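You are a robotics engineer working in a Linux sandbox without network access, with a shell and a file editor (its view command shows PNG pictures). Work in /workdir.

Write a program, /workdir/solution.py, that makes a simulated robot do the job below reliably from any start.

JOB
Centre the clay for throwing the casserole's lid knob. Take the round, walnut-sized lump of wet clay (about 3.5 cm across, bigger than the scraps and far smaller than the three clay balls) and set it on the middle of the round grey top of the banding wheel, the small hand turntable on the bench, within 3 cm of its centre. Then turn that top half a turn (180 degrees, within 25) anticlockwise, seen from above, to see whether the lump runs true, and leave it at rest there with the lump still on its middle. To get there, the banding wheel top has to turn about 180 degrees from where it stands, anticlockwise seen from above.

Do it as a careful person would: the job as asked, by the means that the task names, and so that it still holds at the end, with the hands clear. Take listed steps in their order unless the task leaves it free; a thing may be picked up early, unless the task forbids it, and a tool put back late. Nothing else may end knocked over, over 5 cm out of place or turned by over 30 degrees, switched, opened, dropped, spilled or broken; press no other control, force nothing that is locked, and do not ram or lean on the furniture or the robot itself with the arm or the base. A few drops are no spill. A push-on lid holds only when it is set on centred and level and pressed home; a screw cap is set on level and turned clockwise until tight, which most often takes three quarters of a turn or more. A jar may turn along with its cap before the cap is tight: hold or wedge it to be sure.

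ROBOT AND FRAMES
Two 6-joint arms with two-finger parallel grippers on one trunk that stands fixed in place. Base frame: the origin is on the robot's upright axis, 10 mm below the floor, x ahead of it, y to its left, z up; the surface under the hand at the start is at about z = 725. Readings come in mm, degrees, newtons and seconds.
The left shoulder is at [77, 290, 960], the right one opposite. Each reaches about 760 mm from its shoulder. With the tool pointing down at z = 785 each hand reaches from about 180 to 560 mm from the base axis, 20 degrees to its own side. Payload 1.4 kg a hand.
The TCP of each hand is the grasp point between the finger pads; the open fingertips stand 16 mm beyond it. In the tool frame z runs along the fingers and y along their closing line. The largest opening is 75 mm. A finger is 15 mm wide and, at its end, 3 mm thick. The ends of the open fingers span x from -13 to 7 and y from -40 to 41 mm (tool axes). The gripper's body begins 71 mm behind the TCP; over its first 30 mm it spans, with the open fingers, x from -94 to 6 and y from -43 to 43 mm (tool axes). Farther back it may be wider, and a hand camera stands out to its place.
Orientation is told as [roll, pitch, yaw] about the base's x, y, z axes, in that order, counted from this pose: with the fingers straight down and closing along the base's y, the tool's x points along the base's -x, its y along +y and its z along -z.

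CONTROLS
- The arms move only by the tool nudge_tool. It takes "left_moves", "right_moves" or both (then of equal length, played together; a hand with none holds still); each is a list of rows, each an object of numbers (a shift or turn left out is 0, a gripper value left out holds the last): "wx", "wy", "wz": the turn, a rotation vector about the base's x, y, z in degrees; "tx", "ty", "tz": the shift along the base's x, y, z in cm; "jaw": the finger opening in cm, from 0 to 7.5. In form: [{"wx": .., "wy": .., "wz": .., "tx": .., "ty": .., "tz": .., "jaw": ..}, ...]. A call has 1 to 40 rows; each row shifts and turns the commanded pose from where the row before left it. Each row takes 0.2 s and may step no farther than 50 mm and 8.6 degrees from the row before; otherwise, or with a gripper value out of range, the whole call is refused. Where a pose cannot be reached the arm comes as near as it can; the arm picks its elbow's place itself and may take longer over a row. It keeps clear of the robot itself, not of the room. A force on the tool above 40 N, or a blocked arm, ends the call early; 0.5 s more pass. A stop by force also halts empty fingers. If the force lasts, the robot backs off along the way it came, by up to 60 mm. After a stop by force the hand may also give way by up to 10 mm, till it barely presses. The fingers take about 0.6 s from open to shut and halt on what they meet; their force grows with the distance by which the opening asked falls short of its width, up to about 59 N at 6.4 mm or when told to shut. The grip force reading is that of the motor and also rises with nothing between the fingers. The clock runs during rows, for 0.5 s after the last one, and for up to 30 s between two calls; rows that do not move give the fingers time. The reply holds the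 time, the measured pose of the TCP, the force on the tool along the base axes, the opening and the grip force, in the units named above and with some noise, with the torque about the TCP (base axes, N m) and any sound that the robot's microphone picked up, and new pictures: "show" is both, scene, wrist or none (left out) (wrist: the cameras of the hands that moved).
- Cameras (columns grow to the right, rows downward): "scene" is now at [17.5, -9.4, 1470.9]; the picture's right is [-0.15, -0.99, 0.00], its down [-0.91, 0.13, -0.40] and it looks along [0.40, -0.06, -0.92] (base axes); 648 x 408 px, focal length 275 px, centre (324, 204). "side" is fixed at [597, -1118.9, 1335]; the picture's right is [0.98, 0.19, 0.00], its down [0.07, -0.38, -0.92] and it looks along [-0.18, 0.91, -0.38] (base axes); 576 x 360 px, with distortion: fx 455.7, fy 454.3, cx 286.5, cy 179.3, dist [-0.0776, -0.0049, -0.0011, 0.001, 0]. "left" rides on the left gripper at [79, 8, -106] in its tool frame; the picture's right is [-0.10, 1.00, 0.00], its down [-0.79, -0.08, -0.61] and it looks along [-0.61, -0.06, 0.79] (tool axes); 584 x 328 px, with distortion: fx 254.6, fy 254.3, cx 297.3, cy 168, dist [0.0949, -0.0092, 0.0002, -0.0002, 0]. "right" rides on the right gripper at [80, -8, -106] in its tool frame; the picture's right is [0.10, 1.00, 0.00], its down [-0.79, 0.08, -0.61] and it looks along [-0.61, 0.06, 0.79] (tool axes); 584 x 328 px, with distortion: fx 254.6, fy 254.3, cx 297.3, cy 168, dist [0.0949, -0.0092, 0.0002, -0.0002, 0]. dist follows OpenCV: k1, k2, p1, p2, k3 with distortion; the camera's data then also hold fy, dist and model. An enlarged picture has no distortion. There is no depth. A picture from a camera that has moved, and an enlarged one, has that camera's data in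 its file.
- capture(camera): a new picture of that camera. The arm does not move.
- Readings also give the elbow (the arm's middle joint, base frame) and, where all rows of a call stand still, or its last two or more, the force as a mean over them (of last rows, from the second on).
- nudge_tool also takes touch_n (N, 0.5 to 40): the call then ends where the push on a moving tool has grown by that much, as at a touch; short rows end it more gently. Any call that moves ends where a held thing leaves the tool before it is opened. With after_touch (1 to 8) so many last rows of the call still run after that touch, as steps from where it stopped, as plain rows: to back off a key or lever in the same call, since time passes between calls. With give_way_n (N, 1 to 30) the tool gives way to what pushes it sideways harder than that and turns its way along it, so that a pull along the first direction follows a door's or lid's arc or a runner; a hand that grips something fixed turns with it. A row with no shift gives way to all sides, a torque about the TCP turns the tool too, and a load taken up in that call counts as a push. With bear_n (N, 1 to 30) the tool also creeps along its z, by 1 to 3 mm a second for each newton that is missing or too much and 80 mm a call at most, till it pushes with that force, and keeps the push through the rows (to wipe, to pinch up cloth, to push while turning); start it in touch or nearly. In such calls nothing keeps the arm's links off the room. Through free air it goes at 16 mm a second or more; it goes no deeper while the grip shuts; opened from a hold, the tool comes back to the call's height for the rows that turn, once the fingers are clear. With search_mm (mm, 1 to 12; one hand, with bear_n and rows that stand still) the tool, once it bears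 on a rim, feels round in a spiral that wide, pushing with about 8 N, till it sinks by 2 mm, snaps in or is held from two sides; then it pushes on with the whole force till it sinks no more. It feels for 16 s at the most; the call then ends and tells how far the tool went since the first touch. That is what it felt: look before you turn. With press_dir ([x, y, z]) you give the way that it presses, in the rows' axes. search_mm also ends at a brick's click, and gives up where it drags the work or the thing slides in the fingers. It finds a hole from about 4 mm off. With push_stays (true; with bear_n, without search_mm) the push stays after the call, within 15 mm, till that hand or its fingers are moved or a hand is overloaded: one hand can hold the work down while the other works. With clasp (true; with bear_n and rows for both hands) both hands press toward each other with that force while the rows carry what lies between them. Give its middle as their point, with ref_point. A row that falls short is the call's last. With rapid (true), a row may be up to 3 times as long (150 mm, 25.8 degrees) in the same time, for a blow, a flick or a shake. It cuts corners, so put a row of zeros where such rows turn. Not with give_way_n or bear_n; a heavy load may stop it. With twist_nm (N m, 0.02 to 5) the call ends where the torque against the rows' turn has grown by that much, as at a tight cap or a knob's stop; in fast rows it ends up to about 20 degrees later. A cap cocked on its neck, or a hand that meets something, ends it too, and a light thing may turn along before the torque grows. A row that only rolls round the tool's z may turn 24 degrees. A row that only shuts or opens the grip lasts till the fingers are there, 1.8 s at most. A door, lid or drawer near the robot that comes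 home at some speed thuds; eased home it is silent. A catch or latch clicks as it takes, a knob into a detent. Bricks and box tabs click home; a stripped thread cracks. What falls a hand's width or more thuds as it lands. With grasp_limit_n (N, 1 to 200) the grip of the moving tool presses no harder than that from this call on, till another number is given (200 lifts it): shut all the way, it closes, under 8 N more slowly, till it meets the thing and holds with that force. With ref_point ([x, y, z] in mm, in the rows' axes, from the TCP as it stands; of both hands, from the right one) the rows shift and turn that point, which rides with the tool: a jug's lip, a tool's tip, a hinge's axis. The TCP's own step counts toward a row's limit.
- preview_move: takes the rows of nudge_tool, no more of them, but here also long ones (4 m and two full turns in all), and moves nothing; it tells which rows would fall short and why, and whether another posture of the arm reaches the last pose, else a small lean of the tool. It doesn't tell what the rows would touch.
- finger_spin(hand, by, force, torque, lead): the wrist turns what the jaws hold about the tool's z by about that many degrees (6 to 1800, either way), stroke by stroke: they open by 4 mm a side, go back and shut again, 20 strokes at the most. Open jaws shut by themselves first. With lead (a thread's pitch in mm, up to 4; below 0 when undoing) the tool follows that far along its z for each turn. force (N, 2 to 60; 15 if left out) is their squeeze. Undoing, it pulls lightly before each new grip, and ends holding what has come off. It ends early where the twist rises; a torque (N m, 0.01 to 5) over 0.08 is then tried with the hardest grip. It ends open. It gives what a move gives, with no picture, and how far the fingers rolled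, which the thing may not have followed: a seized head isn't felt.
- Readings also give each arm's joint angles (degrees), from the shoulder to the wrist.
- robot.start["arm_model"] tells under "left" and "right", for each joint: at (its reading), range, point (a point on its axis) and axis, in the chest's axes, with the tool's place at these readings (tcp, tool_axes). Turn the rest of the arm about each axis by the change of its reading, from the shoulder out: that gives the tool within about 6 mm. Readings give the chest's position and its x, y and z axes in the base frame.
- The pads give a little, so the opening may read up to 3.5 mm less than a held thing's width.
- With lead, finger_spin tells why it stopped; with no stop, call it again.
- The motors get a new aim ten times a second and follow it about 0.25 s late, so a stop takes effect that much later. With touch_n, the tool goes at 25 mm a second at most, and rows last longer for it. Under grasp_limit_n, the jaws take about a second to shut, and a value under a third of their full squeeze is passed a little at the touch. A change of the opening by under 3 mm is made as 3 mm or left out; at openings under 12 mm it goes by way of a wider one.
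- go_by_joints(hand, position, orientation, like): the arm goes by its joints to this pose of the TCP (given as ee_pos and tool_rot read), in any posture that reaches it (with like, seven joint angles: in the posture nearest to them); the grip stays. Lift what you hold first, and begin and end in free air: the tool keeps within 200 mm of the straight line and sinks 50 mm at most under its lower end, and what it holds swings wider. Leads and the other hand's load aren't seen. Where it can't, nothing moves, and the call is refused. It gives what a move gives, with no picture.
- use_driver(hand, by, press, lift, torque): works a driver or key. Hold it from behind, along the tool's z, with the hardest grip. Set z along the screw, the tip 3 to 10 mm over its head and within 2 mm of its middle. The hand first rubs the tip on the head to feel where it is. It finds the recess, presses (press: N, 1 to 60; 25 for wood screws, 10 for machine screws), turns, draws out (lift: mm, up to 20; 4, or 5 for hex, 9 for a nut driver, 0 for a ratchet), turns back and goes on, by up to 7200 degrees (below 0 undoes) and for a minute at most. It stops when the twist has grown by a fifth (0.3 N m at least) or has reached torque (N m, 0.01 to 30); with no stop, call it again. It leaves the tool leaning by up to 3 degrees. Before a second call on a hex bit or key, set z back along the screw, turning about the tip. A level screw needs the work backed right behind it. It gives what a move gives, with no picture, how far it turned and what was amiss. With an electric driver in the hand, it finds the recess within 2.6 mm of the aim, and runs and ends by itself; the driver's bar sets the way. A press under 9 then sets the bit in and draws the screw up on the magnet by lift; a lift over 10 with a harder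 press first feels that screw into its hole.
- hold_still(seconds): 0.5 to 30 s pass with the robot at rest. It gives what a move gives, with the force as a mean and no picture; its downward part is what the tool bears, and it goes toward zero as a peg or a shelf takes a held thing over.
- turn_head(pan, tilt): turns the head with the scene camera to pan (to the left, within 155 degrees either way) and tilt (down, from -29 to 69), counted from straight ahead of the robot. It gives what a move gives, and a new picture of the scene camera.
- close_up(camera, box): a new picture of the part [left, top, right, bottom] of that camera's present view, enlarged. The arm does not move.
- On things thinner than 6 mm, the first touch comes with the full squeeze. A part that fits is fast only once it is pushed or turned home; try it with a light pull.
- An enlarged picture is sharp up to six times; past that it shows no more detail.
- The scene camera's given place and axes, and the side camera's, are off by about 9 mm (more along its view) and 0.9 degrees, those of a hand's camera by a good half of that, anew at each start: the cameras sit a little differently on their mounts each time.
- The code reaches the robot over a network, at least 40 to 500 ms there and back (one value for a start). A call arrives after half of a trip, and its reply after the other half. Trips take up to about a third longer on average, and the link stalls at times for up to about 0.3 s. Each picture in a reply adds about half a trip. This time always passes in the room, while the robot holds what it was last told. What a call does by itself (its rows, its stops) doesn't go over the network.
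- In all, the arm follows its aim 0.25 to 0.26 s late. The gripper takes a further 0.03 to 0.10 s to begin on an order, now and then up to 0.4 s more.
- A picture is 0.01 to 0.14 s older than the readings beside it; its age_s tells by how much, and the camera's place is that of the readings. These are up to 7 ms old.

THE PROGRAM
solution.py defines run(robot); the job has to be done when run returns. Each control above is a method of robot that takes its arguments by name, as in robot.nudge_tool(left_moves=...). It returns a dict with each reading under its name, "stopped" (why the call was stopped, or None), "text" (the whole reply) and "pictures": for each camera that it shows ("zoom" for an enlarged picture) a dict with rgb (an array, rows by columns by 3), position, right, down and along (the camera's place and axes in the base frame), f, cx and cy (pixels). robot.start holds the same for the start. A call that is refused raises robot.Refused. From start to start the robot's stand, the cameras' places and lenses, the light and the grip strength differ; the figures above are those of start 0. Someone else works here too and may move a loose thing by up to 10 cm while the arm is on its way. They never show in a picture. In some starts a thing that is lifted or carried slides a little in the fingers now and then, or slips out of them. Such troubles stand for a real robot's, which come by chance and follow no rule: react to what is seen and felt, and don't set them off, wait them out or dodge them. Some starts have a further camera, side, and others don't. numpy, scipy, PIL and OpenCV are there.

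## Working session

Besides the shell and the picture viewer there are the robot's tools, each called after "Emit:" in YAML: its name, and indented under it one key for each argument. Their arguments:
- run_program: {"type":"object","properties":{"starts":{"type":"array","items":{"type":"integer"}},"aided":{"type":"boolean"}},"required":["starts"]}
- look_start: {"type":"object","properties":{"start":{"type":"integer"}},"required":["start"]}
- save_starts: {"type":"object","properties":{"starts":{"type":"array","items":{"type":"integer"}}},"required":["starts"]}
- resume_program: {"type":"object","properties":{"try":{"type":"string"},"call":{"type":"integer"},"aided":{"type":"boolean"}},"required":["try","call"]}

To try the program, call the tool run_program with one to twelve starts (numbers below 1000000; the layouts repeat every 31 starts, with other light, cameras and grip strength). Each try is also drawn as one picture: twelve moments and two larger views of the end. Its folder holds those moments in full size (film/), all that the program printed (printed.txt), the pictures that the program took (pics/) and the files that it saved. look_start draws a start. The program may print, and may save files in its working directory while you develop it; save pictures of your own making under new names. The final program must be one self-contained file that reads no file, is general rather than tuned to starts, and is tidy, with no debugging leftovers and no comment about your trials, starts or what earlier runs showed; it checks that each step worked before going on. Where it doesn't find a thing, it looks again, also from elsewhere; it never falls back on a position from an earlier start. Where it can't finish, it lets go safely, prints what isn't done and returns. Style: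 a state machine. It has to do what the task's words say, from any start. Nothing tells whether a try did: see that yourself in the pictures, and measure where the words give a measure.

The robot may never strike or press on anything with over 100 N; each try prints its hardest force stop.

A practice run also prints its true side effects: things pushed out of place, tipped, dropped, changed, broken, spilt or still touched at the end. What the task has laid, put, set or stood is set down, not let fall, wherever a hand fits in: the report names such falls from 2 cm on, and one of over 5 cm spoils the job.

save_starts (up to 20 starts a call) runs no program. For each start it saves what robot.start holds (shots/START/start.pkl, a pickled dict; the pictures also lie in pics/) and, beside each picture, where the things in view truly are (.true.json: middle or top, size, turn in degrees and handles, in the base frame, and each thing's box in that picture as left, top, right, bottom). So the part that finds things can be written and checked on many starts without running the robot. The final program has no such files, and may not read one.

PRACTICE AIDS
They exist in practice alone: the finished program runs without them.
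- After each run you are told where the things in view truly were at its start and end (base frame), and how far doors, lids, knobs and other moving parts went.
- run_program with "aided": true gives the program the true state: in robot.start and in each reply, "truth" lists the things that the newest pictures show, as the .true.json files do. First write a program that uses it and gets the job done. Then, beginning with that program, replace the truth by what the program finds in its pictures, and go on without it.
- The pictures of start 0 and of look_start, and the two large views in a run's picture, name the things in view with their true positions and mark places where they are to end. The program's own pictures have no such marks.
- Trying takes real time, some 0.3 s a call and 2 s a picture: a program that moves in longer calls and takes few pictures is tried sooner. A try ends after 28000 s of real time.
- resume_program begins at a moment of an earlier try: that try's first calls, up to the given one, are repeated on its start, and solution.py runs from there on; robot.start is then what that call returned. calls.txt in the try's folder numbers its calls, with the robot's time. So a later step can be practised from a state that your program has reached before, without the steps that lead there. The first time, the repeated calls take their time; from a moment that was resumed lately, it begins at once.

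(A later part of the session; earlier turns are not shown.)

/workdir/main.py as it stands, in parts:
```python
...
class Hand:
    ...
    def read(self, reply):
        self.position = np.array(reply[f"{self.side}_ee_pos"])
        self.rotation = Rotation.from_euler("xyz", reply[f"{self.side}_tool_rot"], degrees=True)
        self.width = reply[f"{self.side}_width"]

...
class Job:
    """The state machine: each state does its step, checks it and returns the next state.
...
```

```bash
cd /workdir && ls && wc -l main.py && sed -n 1,330p main.py
```

```text
collect.py
collect2.py
dbg.py
ev.py
exp.py
fault.py
head.py
kin.py
main.py
main_v1.py
mk.py
mont.py
ov.py
pics
rib.py
runs
shots
show.py
sm.py
solution.py
stands.py
start0
summ.py
t1.py
t10.py
t11.py
t12.py
t13.py
t14.py
t15.py
t16.py
t2.py
t3.py
t4.py
t5.py
t6.py
t7.py
t8.py
t9.py
v
vis.py
vis_old.py
vis_v2.py
868 main.py
"""Set the small clay lump on the middle of the banding wheel, then turn the wheel half a turn.

The head camera finds the things and checks the results, the hand cameras guide the last
centimetres, and heights are felt. Lengths are in mm and angles in degrees, in the base frame.
"""
from collections import namedtuple
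from contextlib import suppress

import cv2
import numpy as np
from numpy.linalg import norm
from scipy import ndimage, signal
from scipy.optimize import least_squares
from scipy.spatial.transform import Rotation

UP = np.array([0.0, 0.0, 1.0])
SPOKES = np.exp(2j * np.pi * np.arange(72) / 72)

# The things.
BENCH_ABOUT = 725.0         # only where the search for the wheel begins
WHEEL_RADIUS = 110.0
WHEEL_HEIGHT = 81.0
LUMP_RADIUS = 17.0
LUMP_MIDDLE = 14.0          # height of its middle over what it lies on
LUMP_WIDTHS = (22.0, 44.0)  # the opening of fingers that hold it

# What counts as seen.
LUMP_SCORE = 1.3            # to follow the lump from one picture to the next
LUMP_FOUND = 1.42           # to go and have a closer look
LUMP_SURE = 1.6             # to take hold of it
MOST_DISCORD = 16.0
WHEEL_SCORE = 0.23
STREAK_MATCH = 0.22

# What counts as done.
HALF_TURN = 180.0
TURN_TOLERANCE = 9.0
CENTRED_BEFORE_TURN = 17.0
CENTRED_AFTER_TURN = 25.0
MOST_SURVEYS = 16
MOST_SETBACKS = 8

# The arms.
ARM_SPAN = 500.0            # shoulder to wrist, with the elbow still a little bent
EASY_REACH, FULL_REACH = 600.0, 670.0       # from an arm's root, at bench height
LEAST_LEAN, PUSH_LEAN, GRIP_LEAN, MOST_LEAN = 8, 12, 22, 55
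FINGERTIP = 18.0            # height of the TCP over what the fingertips rest on
FINGER_MIDDLE = 7.0         # how far beyond the TCP the middle of the leaning fingers lies
SWAY = 5.0                  # soft joints put a sinking hand this far out, a rising one this far in
OPENING = 6.2               # cm
GENTLE_GRIP = 5.5           # N
PUSH_RADIUS = 83.0          # where the fingertips drive the wheel

# Where to look from: the head's pan and tilt; how far a hand stands back from and over a thing.
HEAD_POSES = ((0, 57), (-28, 52), (28, 48))
LUMP_LOOKS = ((100, 105), (30, 74), (12, 40))
SPARE_LUMP_LOOKS = ((45, 110), (10, 68), (25, 46))
WHEEL_LOOKS = ((25, 105), (55, 130), (0, 85))

Lump = namedtuple("Lump", "score centre radius")
Wheel = namedtuple("Wheel", "score centre slope")
Sighting = namedtuple("Sighting", "tcp camera lump")


class Setback(Exception):
    """A step did not work."""


# ---------------------------------------------------------------------------- pictures

def unit(vector):
    return vector / norm(vector)


def blur(image, sigma):
    return cv2.GaussianBlur(image, (0, 0), sigma)


def saturation(rgb):
    return (rgb[..., 0] - rgb[..., 2]) / (rgb[..., 0] + 1)


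def log_colour(rgb):
    return np.log(rgb + np.float32([20, 20, 60]))


def grid(half, pitch):
    """A square of places round zero, as complex numbers: column + i row."""
    steps = np.arange(-half, half + pitch / 2, pitch)
    return steps[None, :] + 1j * steps[:, None]


def look_up(image, places):
    return ndimage.map_coordinates(image, [places.imag, places.real], order=1, mode="nearest")


class View:
    """A picture with the geometry of its camera. Pixels are complex: column + i row."""

    def __init__(self, picture):
        self.rgb = np.asarray(picture["rgb"], np.float32)
        self.height, self.width = self.rgb.shape[:2]
        self.position = np.asarray(picture["position"], float)
        self.axes = np.array([picture["right"], picture["down"], picture["along"]], float)
        self.f = picture["f"]
        self.centre = complex(picture["cx"], picture["cy"])

    def project(self, points):
        x, y, z = np.moveaxis((points - self.position) @ self.axes.T, -1, 0)
        return self.centre + self.f * (x + 1j * y) / np.maximum(z, 1.0)

    def holds(self, pixels, margin=2):
        return ((pixels.real >= margin) & (pixels.real < self.width - margin)
                & (pixels.imag >= margin) & (pixels.imag < self.height - margin))

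    def shows(self, pixels):
        """Which pixels are in the picture and not on the robot's black hands."""
        return self.holds(pixels) & (look_up(self.rgb[..., 0], pixels) > 75)

    def pixels_per_mm(self, point):
        return self.f / norm(point - self.position)

    def box(self, point, reach):
        """The part of the picture that shows this far to either side of the point."""
        size = np.array([self.width, self.height])
        half = size * min(reach * self.pixels_per_mm(point) / self.width, 0.45)
        pixel = self.project(point)
        middle = np.clip([pixel.real, pixel.imag], half, size - half)
        return [int(edge) for edge in np.r_[middle - half, middle + half]]

    def at_height(self, point, z):
        """Where the line of sight through the point comes to this height."""
        ray = point - self.position
        return self.position + ray * (z - self.position[2]) / ray[2]

    def sample(self, points, pitch):
        """The colours at an array of points that lie pitch apart, and which are in view."""
        pixels = self.project(points)
        sigma = max(0.3, 0.4 * pitch * self.pixels_per_mm(points.mean((0, 1))))
        rgb = cv2.remap(blur(self.rgb, sigma), np.float32(pixels.real), np.float32(pixels.imag),
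                        cv2.INTER_LINEAR, borderMode=cv2.BORDER_REPLICATE)
        return rgb, self.holds(pixels)

    def facing(self, point, places):
        """Places round a point, laid out in the plane that faces the camera."""
        ray = point - self.position
        across = unit(np.cross(ray, UP))
        places = np.asarray(places)[..., None]
        return point + places.real * across + places.imag * unit(np.cross(ray, across))


def edge_field(image, faint):
    """Edge normals as doubled angles; their strength levels off at 1 above the faint slope."""
    slope = np.atleast_3d(cv2.Sobel(image, -1, 1, 0) + 1j * cv2.Sobel(image, -1, 0, 1)) / 8
    return (slope ** 2).mean(-1) / ((abs(slope) ** 2).mean(-1) + faint ** 2)


def ring_votes(edges, places, radius, width, mode):
    """For each place, how well the edges round it follow a circle of this radius."""
    ring = np.exp(-0.5 * ((abs(places) - radius) / width) ** 2)
    return signal.fftconvolve(edges, ring * np.exp(-2j * np.angle(places)) / ring.sum(), mode).real


def best_loop(gain, bend_cost):
    """The smooth path once round a table of spokes by radii that gathers the most gain."""
    count = len(gain)
    total, steps = np.zeros(gain.shape[1]), []
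    for row in np.vstack([gain, gain]):
        padded = np.pad(total, 1, constant_values=-np.inf)
        options = np.stack([padded[:-2] - bend_cost, total, padded[2:] - bend_cost])
        steps.append(options.argmax(0) - 1)
        total = options.max(0) + row
    path = [total.argmax()]
    for step in steps[:0:-1]:
        path.append(path[-1] + step[path[-1]])
    return np.roll(path[::-1][count // 2:count // 2 + count], count // 2)


# ---------------------------------------------------------------------------- seeing the lump

def best_of(lumps):
    return max(filter(None, lumps), key=lambda lump: lump.score, default=None)


def weakest_third(values, sectors):
    return np.sort(values.reshape(sectors, -1).mean(1))[:sectors // 3].mean()


def rate_lump(view, spot):
    """Trace a walnut-sized outline near the spot and rate it as a round lump of wet clay."""
    pitch, half = 0.5, 36
    places = grid(half, pitch)
    rgb, seen = view.sample(view.facing(spot, places), pitch)
    smooth = blur(log_colour(rgb), 0.8)
    shading = edge_field(smooth, 0.006) * seen
    edges = edge_field(smooth - blur(smooth, 3), 0.006) * seen

    kernel = grid(24, pitch)
    disc, around = abs(kernel) < 17, (abs(kernel) > 20) & (abs(kernel) < 24)
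    votes = np.max([ring_votes(edges, kernel, r, 1.2, "valid") for r in (15.5, 17, 18.5, 20)], 0)
    votes += 0.5 * signal.fftconvolve(abs(edges), disc / disc.sum() - around / around.sum(), "valid")
    centre = grid(half - 24, pitch).flat[votes.argmax()]

    radii = np.arange(14, 23, 0.4)
    for _ in range(2):
        web = (centre + SPOKES[:, None] * radii + half * (1 + 1j)) / pitch
        gain = (look_up(edges, web) * SPOKES[:, None] ** -2).real
        loop = best_loop(gain, 0.3)
        centre += 2 * (radii[loop] * SPOKES).mean()
    radius = radii[loop].mean()
    outline = gain[np.arange(len(SPOKES)), loop]
    halo = (look_up(shading, web) * SPOKES[:, None] ** -2).real
    roundness = (votes.max() + outline.mean()
                 + 0.7 * (weakest_third(outline, 18) + weakest_third(halo, 12)))

    inside = abs(places - centre) < 0.8 * radius
    colour = saturation(blur(rgb, 0.8))[inside]
    glint = min(np.median(colour) - np.percentile(colour, 0.5), 0.2)
    paleness = max(0.73 - np.median(colour), 0)
    jumble = max(np.ptp(np.percentile(smooth[inside, 0], [15, 85])) - 0.5, 0)
    lit = seen[inside].mean() * (np.median(rgb[inside, 0]) > 40)
    score = (roundness + glint - 3 * paleness - jumble) * lit
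    return Lump(score, view.facing(spot, centre), radius)


def find_lump(view, near, reach, height=None):
    """The best lump within reach of a point, or None. Its range is that of the point,
    or, where a height is given, that at which the line of sight comes to this height."""
    places = grid(reach + 25, 1.0)
    points = view.facing(near, places)
    rgb, seen = view.sample(points, 1.0)
    edges = edge_field(blur(log_colour(rgb), 0.7), 0.008) * seen
    votes = ring_votes(edges, grid(30, 1.0), LUMP_RADIUS + 1, 2.5, "same")
    votes *= (blur(saturation(rgb), 6) > 0.55) & (abs(places) < reach)
    peaks = (votes == ndimage.maximum_filter(votes, 13)) & (votes > 0.05)
    spots = points[peaks][np.argsort(-votes[peaks])][:int(6 + reach / 20)]
    if height is not None:
        spots = [view.at_height(spot, height) for spot in spots]
    best = best_of(rate_lump(view, spot) for spot in spots)
    return best if best and best.score > LUMP_SCORE else None


def locate_lump(sightings, guess, felt_height=None):
    """The TCP reading that puts the fingers round the lump, and how badly the sightings disagree.

    The error of the hand's orientation reading and the lump's radius are fitted along with it.
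    The lump is squat, so it looks smaller from low down.
    """
    prior, spread = np.r_[guess, 0, 0, 0, LUMP_RADIUS], np.r_[40.0, 40, 20, 3, 3, 3, 1]
    if felt_height is not None:
        prior[2], spread[2] = felt_height, 3

    def misfit(trial):
        place, twist, radius = trial[:3], Rotation.from_rotvec(trial[3:6], degrees=True), trial[6]
        terms = [(trial - prior) / spread]
        for tcp, camera, lump in sightings:
            ray, seen = tcp + twist.apply(place - tcp) - camera, lump.centre - camera
            scale = norm(ray) / norm(seen)
            terms.append((scale * seen - ray) / (1 + 0.02 * norm(place - tcp)))
            squat = np.interp(-unit(seen)[2], [0.2, 0.48], [0.88, 1])
            terms.append([(scale * lump.radius - squat * radius) / 0.6])
        return np.concatenate(terms)

    fit = least_squares(misfit, prior, x_scale=spread, loss="soft_l1")
    return fit.x[:3], fit.cost


# ---------------------------------------------------------------------------- seeing the wheel

def on_disc(centre, slope, places):
    """Places (x + i y) on a nearly level disc, as points."""
    rise = places.real * slope[..., 0] + places.imag * slope[..., 1]
    return centre + np.stack(np.broadcast_arrays(places.real, places.imag, rise), -1)


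def circle_pixels(view, poses, radius=WHEEL_RADIUS):
    """A circle's pixels and their outward normals, for disc poses (x, y, z and two slopes)."""
    pixels = view.project(on_disc(poses[..., None, :3], poses[..., None, 3:], radius * SPOKES))
    along = np.roll(pixels, -1, -1) - np.roll(pixels, 1, -1)
    return pixels, 1j * along / (abs(along) + 1e-9)


def mean_seen(values, seen):
    """The mean over what is in view, marked down where that is under half."""
    return (values * seen).sum(-1) / np.maximum(seen.sum(-1), seen.shape[-1] / 2)


def rim_contrast(view, poses, gap):
    """How much of each disc's rim is greyer just inside than just outside. Glare isn't grey."""
    glare = 0.02 * np.maximum(view.rgb[..., 0] - 240, 0)
    tint = blur(saturation(view.rgb) + glare, gap / 2.5)
    pixels, normals = circle_pixels(view, poses)
    step = look_up(tint, pixels + gap * normals) - look_up(tint, pixels - gap * normals)
    return mean_seen(np.tanh(step / 0.05), view.shows(pixels))


def ring_pattern(view, poses):
    """How well the smears on each disc run round its centre."""
    smears = edge_field(blur(saturation(view.rgb), 1.2), 0.002)
    scores = []
    for radius in (25, 40, 55, 70, 85):
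        pixels, normals = circle_pixels(view, poses, radius)
        scores.append(mean_seen((look_up(smears, pixels) * normals.conj() ** 2).real, view.shows(pixels)))
    return np.mean(scores, 0)


def grey_discs(view, centres, count):
    """Those of the centres that look most like the middle of a smeared grey disc, well apart."""
    poses = np.pad(centres, ((0, 0), (0, 2)))
    scores = rim_contrast(view, poses, 3.0) + 2 * ring_pattern(view, poses)
    for _ in range(count):
        best = centres[scores.argmax()]
        scores[norm(centres - best, axis=1) < WHEEL_RADIUS] = -1
        yield best


def search_wheel(view, guess, spread):
    """Narrow a cloud of poses round the guess down to the one that fits the picture best."""
    random = np.random.default_rng(0)
    poses = guess + spread * random.normal(size=(4000, 5))
    gap, scatter = 0.1 * WHEEL_RADIUS * view.pixels_per_mm(guess[:3]), 0.4 * spread
    for _ in range(6):
        scores = (rim_contrast(view, poses, gap) + 2 * ring_pattern(view, poses)
                  - 0.005 * (((poses - guess) / spread) ** 2).sum(1))
        best = poses[np.argsort(-scores)[:30]]
        poses = np.vstack([best, np.repeat(best, 30, 0) + scatter * random.normal(size=(900, 5))])
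        gap, scatter = max(0.7 * gap, 2.5), 0.65 * scatter
    return best[0]
```

```bash
cd /workdir && sed -n 330,900p main.py
```

```text
def find_wheel(view, near, tilt):
    """The wheel's top near a point, or None. The camera's level may be off by about tilt."""
    guess, spread = np.r_[near, 0, 0], np.r_[22, 22, 20, np.radians([tilt, tilt])]
    pose = search_wheel(view, guess, spread)
    edges = edge_field(blur(log_colour(view.rgb), 0.8), 0.02)
    for band in (9, 4, 2):
        pixels, normals = circle_pixels(view, pose)
        seen = view.shows(pixels)
        web = pixels[:, None] + normals[:, None] * np.arange(-band, band + 0.1, 0.5)
        gain = (look_up(edges, web) * normals[:, None].conj() ** 2).real * seen[:, None]
        loop = np.arange(len(SPOKES)), best_loop(gain, 0.05)
        found = gain[loop] > 0.05

        def gaps(trial):
            return ((circle_pixels(view, trial)[0] - web[loop]) * normals.conj()).real

        pose = least_squares(lambda trial: np.r_[gaps(trial)[found], (trial - guess) / spread],
                             pose, x_scale=spread, loss="soft_l1").x
    score = mean_seen(found & (abs(gaps(pose)) < 1.5), seen) * ring_pattern(view, pose)
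    return Wheel(score, pose[:3], pose[3:]) if score > WHEEL_SCORE else None


def streaks(view, wheel):
    """The clay smears on the wheel's top, unrolled: a row a degree, a column a radius."""
    places = np.exp(1j * np.radians(np.arange(360)))[:, None] * np.arange(45, WHEEL_RADIUS - 6)
    points = on_disc(wheel.centre, wheel.slope, places)
    tint = saturation(view.sample(points, 1.0)[0])
    tint = (ndimage.gaussian_filter(tint, (2, 0.7), mode=("wrap", "nearest"))
            - ndimage.gaussian_filter(tint, (2, 5), mode=("wrap", "nearest")))
    tint -= np.median(tint, 0)
    tint = np.tanh(tint / (3 * np.median(abs(tint)) + 1e-6))
    return unit(tint) * view.shows(view.project(points))


def turn_between(before, after):
    """How far the smears have gone anticlockwise (0 to 359), and how well they match there."""
    spectrum = np.fft.rfft(after, axis=0) * np.fft.rfft(before, axis=0).conj()
    match = np.fft.irfft(spectrum.sum(1))
    return float(match.argmax()), match.max()


# ---------------------------------------------------------------------------- seeing the bench

def bare_bench(view, middle, on_bench):
    """Points round the middle and how much bare bench lies all round each.

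    The bench is the largest plain area that comes near any of the points on_bench.
    """
    pitch = 2.0
    points = on_disc(middle, np.zeros(2), grid(300, pitch))
    rgb, seen = view.sample(points, pitch)
    plain = seen & (abs(edge_field(blur(log_colour(rgb), 1.2), 0.03)) < 0.5)
    room = ndimage.distance_transform_edt(plain) * pitch
    areas = ndimage.label(room > 20)[0]
    near = np.any([norm((points - point)[..., :2], axis=-1) < 70 for point in on_bench], 0)
    bench = max(set(areas[near]) - {0}, key=lambda area: np.sum(areas == area), default=-1)
    return points.reshape(-1, 3), (room * (areas == bench)).ravel()


# ---------------------------------------------------------------------------- the robot

def heading(angle):
    return np.array([np.cos(np.radians(angle)), np.sin(np.radians(angle)), 0.0])


class Head:
    """The scene camera."""

    def __init__(self, robot):
        self.robot = robot
        self.view = View(robot.start["pictures"]["scene"])

    def turn(self, pan, tilt):
        self.view = View(self.robot.turn_head(pan=pan, tilt=tilt)["pictures"]["scene"])

    def gaze(self, z):
        """The point at this height that it looks straight at."""
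        return self.view.at_height(self.view.position + self.view.axes[2], z)

    def look(self, point, reach):
        reply = self.robot.close_up(camera="scene", box=self.view.box(point, reach))
        return View(reply["pictures"]["zoom"])


class Hand:
    """An arm with its camera. Rows are steps from the commanded pose, which is kept as the aim.

    The fingers always point down, leaning away from the arm's root and closing across that way.
    """

    def __init__(self, robot, side):
        self.robot, self.side = robot, side
        self.read(robot.start)
        self.aim = self.first_pose = self.position, self.rotation
        self.first_view = View(robot.start["pictures"][side])
        joints = np.array(robot.start["arm_model"][side]["point"]) + robot.start["chest position"]
        self.root = np.r_[joints[0, :2], joints[1, 2]]
        self.shoulder = norm(joints[1] - self.root)
        self.wrist = self.rotation.inv().apply(joints[4] - self.position)
        self.parked = False

    def read(self, reply):
        self.position = np.array(reply[f"{self.side}_ee_pos"])
        self.rotation = Rotation.from_euler("xyz", reply[f"{self.side}_tool_rot"], degrees=True)
        self.width = reply[f"{self.side}_width"]

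    def look(self, point, reach):
        position, rotation = self.first_pose
        as_at_first = position + (rotation * self.rotation.inv()).apply(point - self.position)
        reply = self.robot.close_up(camera=self.side, box=self.first_view.box(as_at_first, reach))
        return View(reply["pictures"]["zoom"])

    def bearing(self, point):
        x, y, _ = point - self.root
        return np.degrees(np.arctan2(y, x))

    def distance(self, point):
        return norm((point - self.root)[..., :2], axis=-1)

    def before(self, point, back, up):
        return point - back * heading(self.bearing(point)) + up * UP

    def pose(self, point, lean):
        return point, Rotation.from_euler("xyz", [0, -lean, self.bearing(point)], degrees=True)

    @property
    def lean(self):
        return round(-self.aim[1].as_euler("xyz", degrees=True)[1])

    def lean_for(self, point, least=LEAST_LEAN):
        """The smallest lean at which the arm reaches the point."""
        shoulder = self.root + self.shoulder * heading(self.bearing(point))
        for lean in range(least, MOST_LEAN):
            if norm(point + self.pose(point, lean)[1].apply(self.wrist) - shoulder) < ARM_SPAN:
                return lean
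        return MOST_LEAN

    def follow(self, poses, jaw=None, **options):
        """Lead the aim through the poses, a row each."""
        rows = []
        for (start, was), (end, now) in zip([self.aim] + poses, poses):
            step = np.r_[(end - start) / 10, (now * was.inv()).as_rotvec(degrees=True)]
            rows.append(dict(zip(("tx", "ty", "tz", "wx", "wy", "wz"), step.tolist())))
        if jaw is not None:
            rows[0]["jaw"] = jaw
        reply = self.robot.nudge_tool(**{f"{self.side}_moves": rows}, **options)
        self.read(reply)
        self.aim, self.parked = poses[-1], False
        astray = norm(self.aim[0] - self.position) > 45
        if reply["stopped"] or astray or "out of reach" in reply["text"]:
            self.aim = self.position, self.rotation
        if reply["stopped"] or astray:
            raise Setback(reply["stopped"] or f"the {self.side} hand fell short")

    def glide(self, pose, pace, jaw=None):
        """Go straight to a pose, by at most the pace in a row."""
        start, was = self.aim
        shift, turn = pose[0] - start, (pose[1] * was.inv()).as_rotvec()
        count = int(min(max(norm(shift) / pace, np.degrees(norm(turn)) / 7) + 1, 40))
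        self.follow([(start + share * shift, Rotation.from_rotvec(share * turn) * was)
                     for share in np.arange(1, count + 1) / count], jaw)

    def move(self, point, lean=LEAST_LEAN, pace=35.0, jaw=None):
        self.glide(self.pose(point, self.lean_for(point, lean)), pace, jaw)

    def shift(self, step):
        self.glide((self.aim[0] + step, self.aim[1]), 10.0)

    def rise(self, height):
        """Go up, leading outward at first so that the hand does not sway back as it starts."""
        clear = self.before(self.aim[0], -2.5 * SWAY, 5)
        self.move(clear, self.lean, pace=7.0)
        self.move(clear + (height - 5) * UP, self.lean, pace=10.0)

    def lower(self, point, leeway):
        """Sink onto a point whose height is known to within the leeway, till the hand rests.

        Friction in the joints can hold the hand up too, so a halt counts as a touch only after
        the hand has been sinking freely, or with the aim well below it.
        """
        heights, sinking = [self.position[2]] * 3, False
        while len(heights) < 50:
            self.shift(-3 * UP)
            heights.append(self.position[2])
            sunk = heights[-4] - heights[-1]
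            above, pressed = heights[-1] - point[2], heights[-1] - self.aim[0][2]
            sinking = sinking or sunk > 6.5
            if sunk < 2.5 and above < leeway and (sinking or pressed > 14):
                return
            if pressed > 28 or above < -leeway:
                break
        raise Setback(f"the {self.side} hand did not come to rest where it should")

    def relax(self):
        """Take the push off what the hand touches, without moving."""
        self.glide((self.position, self.rotation), 6.0)

    def set_fingers(self, jaw):
        self.follow([self.aim], jaw, grasp_limit_n=GENTLE_GRIP)

    def holds_lump(self):
        self.read(self.robot.hold_still(seconds=0.7))
        return LUMP_WIDTHS[0] < self.width < LUMP_WIDTHS[1]

    def park(self):
        """Go up clear of the bench, then aside out of the head's view."""
        if self.parked:
            return
        depth = self.root[2] - self.position[2]
        if depth > 30:
            self.move(self.before(self.position, 0.1 * self.distance(self.position), depth), pace=25.0)
        self.move(self.root + 305 * heading(np.copysign(36, self.root[1])) + 55 * UP, pace=42.0)
        self.aim, self.parked = (self.position, self.rotation), True


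# ---------------------------------------------------------------------------- the job

class Job:
    """The state machine: each state does its step, checks it and returns the next state.

    survey -> plan -> reach -> grasp -> carry -> set_down -> survey -> turn -> survey -> finish.
    Where no hand reaches both things, the first round only brings the lump to the other hand.
    A setback in any state leads to recover -> withdraw -> survey, and in the end to give_up.
    """

    def __init__(self, robot):
        self.robot = robot
        self.head = Head(robot)
        self.hands = Hand(robot, "left"), Hand(robot, "right")
        self.surveys = self.setbacks = 0

        self.wheel = None           # as the head sees it
        self.smears = None          # the pattern on its top before anything touched it
        self.turned = 0.0
        self.goal = None            # the angle to turn it to, fixed when the turning begins

        self.lump = None            # where the lump lies, or was taken from
        self.first_guess = None
        self.sightings = []
        self.carrier = self.hands[0]
        self.grip_lean = GRIP_LEAN
        self.relay = None           # where the other hand is to take the lump over, if it has to
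        self.seat = None            # where the carrier is to set it down
        self.leeway = 0.0           # how well the height of the seat is known
        self.set_by_hand = False
        self.centred = False

    # Looking.

    def wheel_candidates(self):
        if self.wheel:
            yield self.wheel.centre
        for pose in HEAD_POSES:
            self.head.turn(*pose)
            middle = self.head.gaze(BENCH_ABOUT + WHEEL_HEIGHT)
            centres = on_disc(middle, np.zeros(2), grid(380, 8).ravel())
            yield from grey_discs(self.head.look(middle, 560), centres, 3)

    def look_for_wheel(self):
        """Find the wheel with the head and return the picture that shows it."""
        for candidate in self.wheel_candidates():
            view = self.head.look(candidate, 240)
            wheel = find_wheel(view, candidate, tilt=1.0)
            if wheel:
                self.wheel = wheel
                return view
        raise Setback("the banding wheel is not in sight")

    def read_turn(self, view=None):
        """Bring the wheel's angle up to date from its smears, and return the change."""
        view = view or self.head.look(self.wheel.centre, 240)
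        angle, match = turn_between(self.smears, streaks(view, self.wheel))
        if match < STREAK_MATCH:
            raise Setback("the smears on the wheel can't be made out")
        change = (angle - self.turned + 180) % 360 - 180
        self.turned += change
        return change

    def look_past_arm(self, spot, reach):
        hand = self.nearest_hand(spot)
        hand.glide(hand.first_pose, 42.0)
        return self.head.look(spot, reach)

    def look_from_hand(self, spot, reach):
        hand = self.nearest_hand(spot)
        self.park_hands(but=hand)
        hand.move(hand.before(spot, 140, 245), jaw=OPENING)
        return hand.look(spot, reach)

    def look_for_lump(self):
        """Search what the hands reach: ahead, more widely, behind the arms, then from the hands."""
        height = self.wheel.centre[2] - WHEEL_HEIGHT + LUMP_MIDDLE
        for look, xs, ys in ((self.head.look, (400, 660), (-280, 0, 280)),
                             (self.head.look, (290, 530, 780), (-540, -180, 180, 540)),
                             (self.look_past_arm, (240, 500), (-720, 720)),
                             (self.look_from_hand, (450, 640), (-230, -70, 70, 230))):
            spots = [np.array([x, y, height]) for y in ys for x in xs]
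            best = best_of(find_lump(look(spot, 215), spot, 250, height) for spot in spots)
            if best and best.score > LUMP_FOUND:
                return best.centre
        raise Setback("the lump is not in sight")

    def look_for_relay(self):
        """The barest spot of the bench that both hands reach with ease."""
        middle = np.array([480, 0, self.wheel.centre[2] - WHEEL_HEIGHT])
        between = np.linspace(self.lump, self.wheel.centre, 10)[1:7]
        points, room = bare_bench(self.head.look(middle, 420), middle, between)
        room *= norm((points - self.wheel.centre)[:, :2], axis=1) > 2 * WHEEL_RADIUS
        for hand in self.hands:
            room *= abs(hand.distance(points) - (EASY_REACH - 110)) < 80
        if room.max() < 45:
            raise Setback("there is no bare spot to pass the lump on")
        return points[room.argmax()]

    def sight_lump(self, felt_height=None):
        """Look at the lump from the carrier and refine its place. Tells whether it was seen."""
        reach = 36 if self.sightings else 85
        for span in (55 + 0.7 * reach, 35 + 2 * reach):
            view = self.carrier.look(self.lump, span)
            lump = find_lump(view, self.lump, reach)
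            if lump:
                self.sightings.append(Sighting(self.carrier.position, view.position, lump))
                break
        self.lump, discord = locate_lump(self.sightings, self.first_guess, felt_height)
        if discord > MOST_DISCORD:
            raise Setback("the sightings of the lump don't agree")
        return lump is not None

    def sight_lump_from(self, back, up):
        hand = self.carrier
        back = min(back, max(hand.distance(self.lump) - 380, 25))
        hand.move(hand.before(self.lump, back, up), self.grip_lean, jaw=OPENING)
        return self.sight_lump()

    def sight_wheel(self, hand):
        """The wheel's middle as this hand's readings have it, and how well its height is known."""
        centre = self.wheel.centre
        stand_off = 0.3 * max(hand.distance(centre) - 470, 0)
        for back, up in WHEEL_LOOKS:
            hand.move(hand.before(centre, stand_off + back, up), pace=28.0)
            wheel = find_wheel(hand.look(centre, 260), centre, tilt=4.0)
            if wheel:
                levelling = Rotation.from_rotvec([-wheel.slope[1], wheel.slope[0], 0])
                return hand.position + levelling.apply(wheel.centre - hand.position), 26.0
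        self.read_turn()
        return centre, 45.0

    # Choosing and moving the hands.

    def nearest_hand(self, point):
        return min(self.hands, key=lambda hand: hand.distance(point))

    def park_hands(self, but=None):
        for hand in self.hands:
            if hand is not but and not hand.parked:
                hand.park()

    def hover_near(self, place):
        """Bring the carrier nearly over a place, high enough to clear the wheel."""
        hand, up = self.carrier, self.wheel.centre[2] + 75 - place[2]
        hand.move(hand.before(place, 0.1 * hand.distance(place), up), pace=22.0)

    # The states.

    def survey(self):
        """With the hands out of the way, see how things stand and choose the next step."""
        self.surveys += 1
        self.park_hands()
        view = self.look_for_wheel()
        if self.smears is None:
            self.smears = streaks(view, self.wheel)
        self.read_turn(view)
        middle = self.wheel.centre + LUMP_MIDDLE * UP
        lump = find_lump(view, middle, WHEEL_RADIUS, middle[2])
        offset = norm(lump.centre - middle) if lump else np.inf
        limit = CENTRED_BEFORE_TURN if self.goal is None else CENTRED_AFTER_TURN
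        self.centred = self.set_by_hand and offset < limit
        if self.centred and self.goal is None:
            self.goal = HALF_TURN + np.clip(self.turned / 2, -5, 8)
        if self.centred and abs(self.goal - self.turned) < TURN_TOLERANCE:
            print(f"The lump is {offset:.0f} mm off the middle, the top at {self.turned:.0f} degrees.")
            return self.finish
        if self.surveys >= MOST_SURVEYS:
            return self.give_up
        if self.centred:
            return self.turn
        self.lump = lump.centre if offset < WHEEL_RADIUS else self.look_for_lump()
        return self.plan

    def plan(self):
        """Choose the hand that takes the lump and, if it can't reach the wheel, the relay spot."""
        self.park_hands()
        turner = self.nearest_hand(self.wheel.centre)
        handy = turner.distance(self.lump) < EASY_REACH
        hand = self.carrier = turner if handy else self.nearest_hand(self.lump)
        direct = hand is turner or hand.distance(self.wheel.centre) < FULL_REACH
        self.relay = None if direct else self.look_for_relay()
        end = self.wheel.centre if direct else self.relay
        self.grip_lean = min(hand.lean_for(end + 36 * UP, GRIP_LEAN), 36)
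        return self.reach

    def reach(self):
        """Bring the open hand over the lump, looking at it from ever nearer."""
        self.sightings, self.first_guess = [], self.lump
        for viewpoints in zip(LUMP_LOOKS, SPARE_LUMP_LOOKS):
            if not any(self.sight_lump_from(*viewpoint) for viewpoint in viewpoints):
                raise Setback("the lump is not where it was seen")
        if max(sighting.lump.score for sighting in self.sightings) < LUMP_SURE:
            raise Setback("from near by this does not look like the lump")
        self.grip_lean = self.carrier.lean_for(self.lump + 36 * UP, self.grip_lean)
        return self.grasp

    def grasp(self):
        """Feel down till the fingertips rest on either side of the lump, and close on it gently."""
        hand = self.carrier
        for tries_left in (2, 1, 0):
            hand.move(hand.before(self.lump, FINGER_MIDDLE + SWAY, 31), self.grip_lean, pace=10.0)
            hand.lower(self.lump + (FINGERTIP - LUMP_MIDDLE) * UP, 20.0)
            hand.relax()
            self.sight_lump(felt_height=hand.position[2] - FINGERTIP + LUMP_MIDDLE)
            miss = hand.before(self.lump, FINGER_MIDDLE, 0) - hand.position
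            if norm(miss[:2]) < 7 or not tries_left:
                break
            hand.rise(45)
        self.set_by_hand = False
        hand.set_fingers(0.0)
        if not hand.holds_lump():
            raise Setback("the fingers did not close on the lump")
        return self.carry

    def carry(self):
        """Lift the lump clear of its neighbours and bring it over its seat."""
        hand = self.carrier
        hand.rise(35)
        self.hover_near(self.lump)
        if self.relay is None:
            place, self.leeway = self.sight_wheel(hand)
        else:
            place, self.leeway = np.r_[self.relay[:2], self.lump[2] - LUMP_MIDDLE], 30.0
            self.hover_near(place)
        self.seat = hand.before(place, FINGER_MIDDLE + SWAY, FINGERTIP)
        hand.move(self.seat + (self.leeway + 6) * UP, self.grip_lean, pace=15.0)
        if not hand.holds_lump():
            raise Setback("the lump has slipped out")
        return self.set_down

    def set_down(self):
        """Lower the lump till its seat bears it, and let go."""
        hand = self.carrier
        hand.lower(self.seat, self.leeway)
        hand.relax()
        self.set_by_hand = hand.holds_lump()
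        hand.set_fingers(OPENING)
        if hand.holds_lump():
            raise Setback("the fingers did not open")
        hand.rise(45)
        return self.survey

    def turn(self):
        """Press the shut fingertips on the top and lead it round, watching its smears.

        A stroke ends straight beyond the axle, or straight before it if the wheel is far off:
        there the hand's sway on lifting can't flick the top on.
        """
        hand = self.nearest_hand(self.wheel.centre)
        hand.set_fingers(0.0)
        middle, leeway = self.sight_wheel(hand)
        end, longest = hand.bearing(middle), 220
        if hand.distance(middle) + PUSH_RADIUS > EASY_REACH:
            end, longest = end + 180, 66
        stroke = np.clip(self.goal - self.turned, -longest, longest)
        angle, stop_at = end - stroke, self.turned + stroke
        touch = middle + PUSH_RADIUS * heading(angle) + FINGERTIP * UP
        hand.move(touch + (leeway + 12) * UP, PUSH_LEAN, pace=20.0)
        hand.lower(touch, leeway)
        pivot, lean = np.r_[middle[:2], hand.aim[0][2] - 2], hand.lean
        for _ in range(8):
            sweep = np.clip(0.7 * (stop_at - self.turned), -80, 80)
            if sweep * np.sign(stroke) < 2.5:
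                break
            arc = [pivot + PUSH_RADIUS * heading(angle + part)
                   for part in np.linspace(0, sweep, int(abs(sweep) / 3.5) + 2)[1:]]
            hand.follow([hand.pose(point, hand.lean_for(point + 20 * UP, lean)) for point in arc])
            angle += sweep
            if abs(self.read_turn() - sweep) > 35:
                raise Setback("the top does not follow the fingers")
        hand.relax()
        hand.rise(45)
        return self.survey

    def finish(self):
        """Make sure that the top is at rest."""
        self.robot.hold_still(seconds=1.5)
        if abs(self.read_turn()) > 1:
            raise Setback("the top is still turning")
        print("Done.")
        return None

    def recover(self):
        """Put a held lump back where it was taken."""
        hand = self.carrier
        if hand.holds_lump():
            hand.rise(35)
            self.hover_near(self.lump)
            hand.move(hand.before(self.lump, FINGER_MIDDLE, 40), self.grip_lean, pace=15.0)
            with suppress(Setback):
                hand.lower(self.lump, 35.0)
        return self.withdraw

    def withdraw(self):
        """Let go, lift the hands off whatever they touch and take them aside."""
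        for hand in self.hands:
            if not hand.parked:
                hand.relax()
                if hand.width > 5:
                    hand.set_fingers(OPENING)
                hand.rise(45)
                hand.park()
        return self.survey if self.setbacks < MOST_SETBACKS else self.give_up

    def give_up(self):
        """Say what is left undone."""
        if not self.centred:
            print("Not done: the lump has not been set on the middle of the wheel.")
        print(f"Not done: the half turn; the top was last seen at {self.turned:.0f} degrees.")
        return None


def run(robot):
    job = Job(robot)
    state = job.survey
    while state:
        try:
            state = state()
        except (Setback, robot.Refused) as trouble:
            print(f"Setback in {state.__name__}: {trouble}")
            job.setbacks += 1
            state = job.recover if job.setbacks < 2 * MOST_SETBACKS else job.give_up
```

```bash
cd /workdir && cat dbg.py && cat fault.py && cat sm.py
```

```text
# ---- debug wrapper
import pickle as _pk
np.set_printoptions(precision=1,suppress=True,linewidth=200)
_LOG=[]
def _p(*a):
    with open('dbg.txt','a') as f: print(*a,file=f)
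def _wrap(name):
    f=globals()[name]
    def g(*a,**k):
        r=f(*a,**k)
        if name in('find_lump','find_wheel'):
            _p('  ',name,'near',a[1],'->',r and ('%.2f'%r.score,r.centre,np.degrees(r[2]) if name=='find_wheel' else round(float(r[2]),1)))
            _LOG.append((name,r and tuple(r)))
        else: _p('  ',name,r[0],'%.2f'%r[1]);_LOG.append((name,r))
        return r
    globals()[name]=g
for _n in('find_lump','find_wheel','locate_lump','turn_between'): _wrap(_n)
def _wm(cls,name):
    f=getattr(cls,name)
    def g(s,*a,**k):
        if name!='follow': _p('==',name,*[x for x in a if isinstance(x,(float,int,np.ndarray))]);_LOG.append((name,[x for x in a if isinstance(x,(float,int,np.ndarray))]));return f(s,*a,**k)
        try: return f(s,*a,**k)
        finally:
            r=_LOG[-1][1];t={x['name']:x for x in r.get('truth',[])} if isinstance(r,dict) else {}
            if isinstance(r,dict) and 'stopped' in r: _p('  ',r['clock'],s.side[0],len(a[0]),'pos',s.position,'err',s.position-a[0][-1][0],'lean',-r[s.side+'_tool_rot'][1],'w',s.width,'Fz',r[s.side+'_wrist_force'][2],t.get('small clay lump',{}).get('centre',''),t.get('banding wheel top',{}).get('now',''),r['stopped'] or '','SHORT' if 'reach' in r['text'] or 'short' in r['text'] else '')
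    g.__name__=name;setattr(cls,name,g)
for _n in('survey','plan','reach','grasp','carry','set_down','turn','finish','recover','give_up'): _wm(Job,_n)
for _n in('follow','lower','relax'): _wm(Hand,_n)
class _R:
    def __init__(s,r): s._r=r;s.start=r.start;s.Refused=r.Refused
    def __getattr__(s,n):
        def g(**k):
            r=getattr(s._r,n)(**k);q=dict(r);q['pictures']={c:{a:b for a,b in p.items() if a!='rgb'} for c,p in r.get('pictures',{}).items()}
            _LOG.append((n,q));return r
        return g
_run=run
def run(robot):
    try: _run(_R(robot))
    finally: _pk.dump(_LOG,open('log.pkl','wb'))

# ---- fault injection (practice only)
_run2=run
def run(robot):
    T={x['name']:x for x in robot.start['truth']};L=T['small clay lump']['centre']
    table={(655,177):'off-near',(650,124):'off-side',(643,300):'off-far',(601,271):'drop-bench',(657,264):'drop-wheel',(684,176):'moved',(599,278):'drop-mid'}
    kind=min(table.items(),key=lambda kv:abs(kv[0][0]-L[0])+abs(kv[0][1]-L[1]))[1];print('FAULT',kind);done=[]
    sw,lf,hn=Job.sight_wheel,Job.look_for_lump,Job.hover_near
    def drop(h):
        done.append(1);h.set_fingers(5.0);h.set_fingers(0.0)
    def sight_wheel(s,h):
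        if kind=='drop-mid' and not done:
            h.move((h.aim[0]+s.wheel.centre+75*UP)/2+[0,20,0]);drop(h)
        p,l=sw(s,h)
        if not done and kind.startswith('off'):
            done.append(1);p=p+{'off-near':[-55,-15,0],'off-side':[-10,40,0],'off-far':[50,30,0]}[kind]
        if not done and kind=='drop-wheel': drop(h)
        return p,l
    def hover_near(s,p):
        if not done and kind=='drop-bench': drop(s.carrier)
        hn(s,p)
    def look_for_lump(s):
        p=lf(s)
        if not done and kind=='moved': done.append(1);p=p+[-70,-70,0]
        return p
    Job.sight_wheel,Job.look_for_lump,Job.hover_near=sight_wheel,look_for_lump,hover_near
    _run2(robot)
import pickle,sys,glob,numpy as np
np.set_printoptions(precision=0,suppress=True,linewidth=200)
f=lambda a:'('+','.join('%.0f'%x for x in a)+')'
def rad(v,p,s=1):
    a=np.arctan2(p[1]-300*s,p[0]-60);return [v[0]*np.cos(a)+v[1]*np.sin(a),-v[0]*np.sin(a)+v[1]*np.cos(a),v[2]]
for d in sorted(glob.glob(f'runs/{sys.argv[1]}_*'),key=lambda x:int(x.split('start')[1])):
    log=pickle.load(open(d+'/log.pkl','rb'));o=[];st='';last=None;tgt=None;h='left'
    for t,r in log:
        if t in('survey','reach','grasp','carry','set_down','turn','finish','recover','give_up'): st=t;o.append('|'+t[:4].upper())
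        elif t=='find_lump' and (r or st!='survey'): o.append('L%.2f'%r[0] if r else 'L-')
        elif t=='find_wheel': o.append('W%.2f'%r[0] if r else 'W-')
        elif t=='locate_lump':
            if st=='grasp': o.append('miss'+f(rad(r[0]-last[h+'_ee_pos'],r[0],1 if h=='left' else -1))+'c%.0f'%r[1])
            elif r[1]>6: o.append('c%.0f'%r[1])
        elif t=='turn_between':
            if r[1]<.995 and st!='finish': o.append('%.0f°'%r[0]+('(%.2f)'%r[1] if r[1]<.35 else ''))
        elif t=='lower': tgt=r[0]
        elif t=='relax' and tgt is not None:
            o.append(h[0]+'rest'+f(rad(last[h+'_ee_pos']-tgt,tgt,1 if h=='left' else -1))+'ln%.0f'%-last[h+'_tool_rot'][1])
            tgt=None
        elif t in('nudge_tool','hold_still'):
            last=r;h='left' if r['left_ee_pos'][2]<r['right_ee_pos'][2] else 'right'
            if 'out of reach' in r['text']: o.append('SHORT')
            if r['stopped']: o.append('STOP:'+r['stopped'][20:60])
            if t=='hold_still' and st=='grasp': o.append('w%.0f'%r[h+'_width'])
    print(d[9:],' '.join(o))
```

```bash
cd /workdir && cat > force.py <<'EOF'

# ---- force the fallback searches (practice only)
_run3=run
def run(robot):
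    global find_lump
    lf=Job.look_for_lump; lh=Job.look_from_hand; fl=find_lump; st={'blind':False,'n':0}
    def look_for_lump(s):
        st['n']+=1; st['blind']=st['n']==1
        try: return lf(s)
        finally: st['blind']=False
    def look_from_hand(s,a,b):
        st['blind']=False
        return lh(s,a,b)
    def f(*a,**k):
        return None if st['blind'] else fl(*a,**k)
    find_lump=f
    Job.look_for_lump=look_for_lump; Job.look_from_hand=look_from_hand
    _run3(robot)
EOF
cat main.py dbg.py force.py > solution.py && python -c "import ast;ast.parse(open('solution.py').read())"
```

```text
(no output)
```

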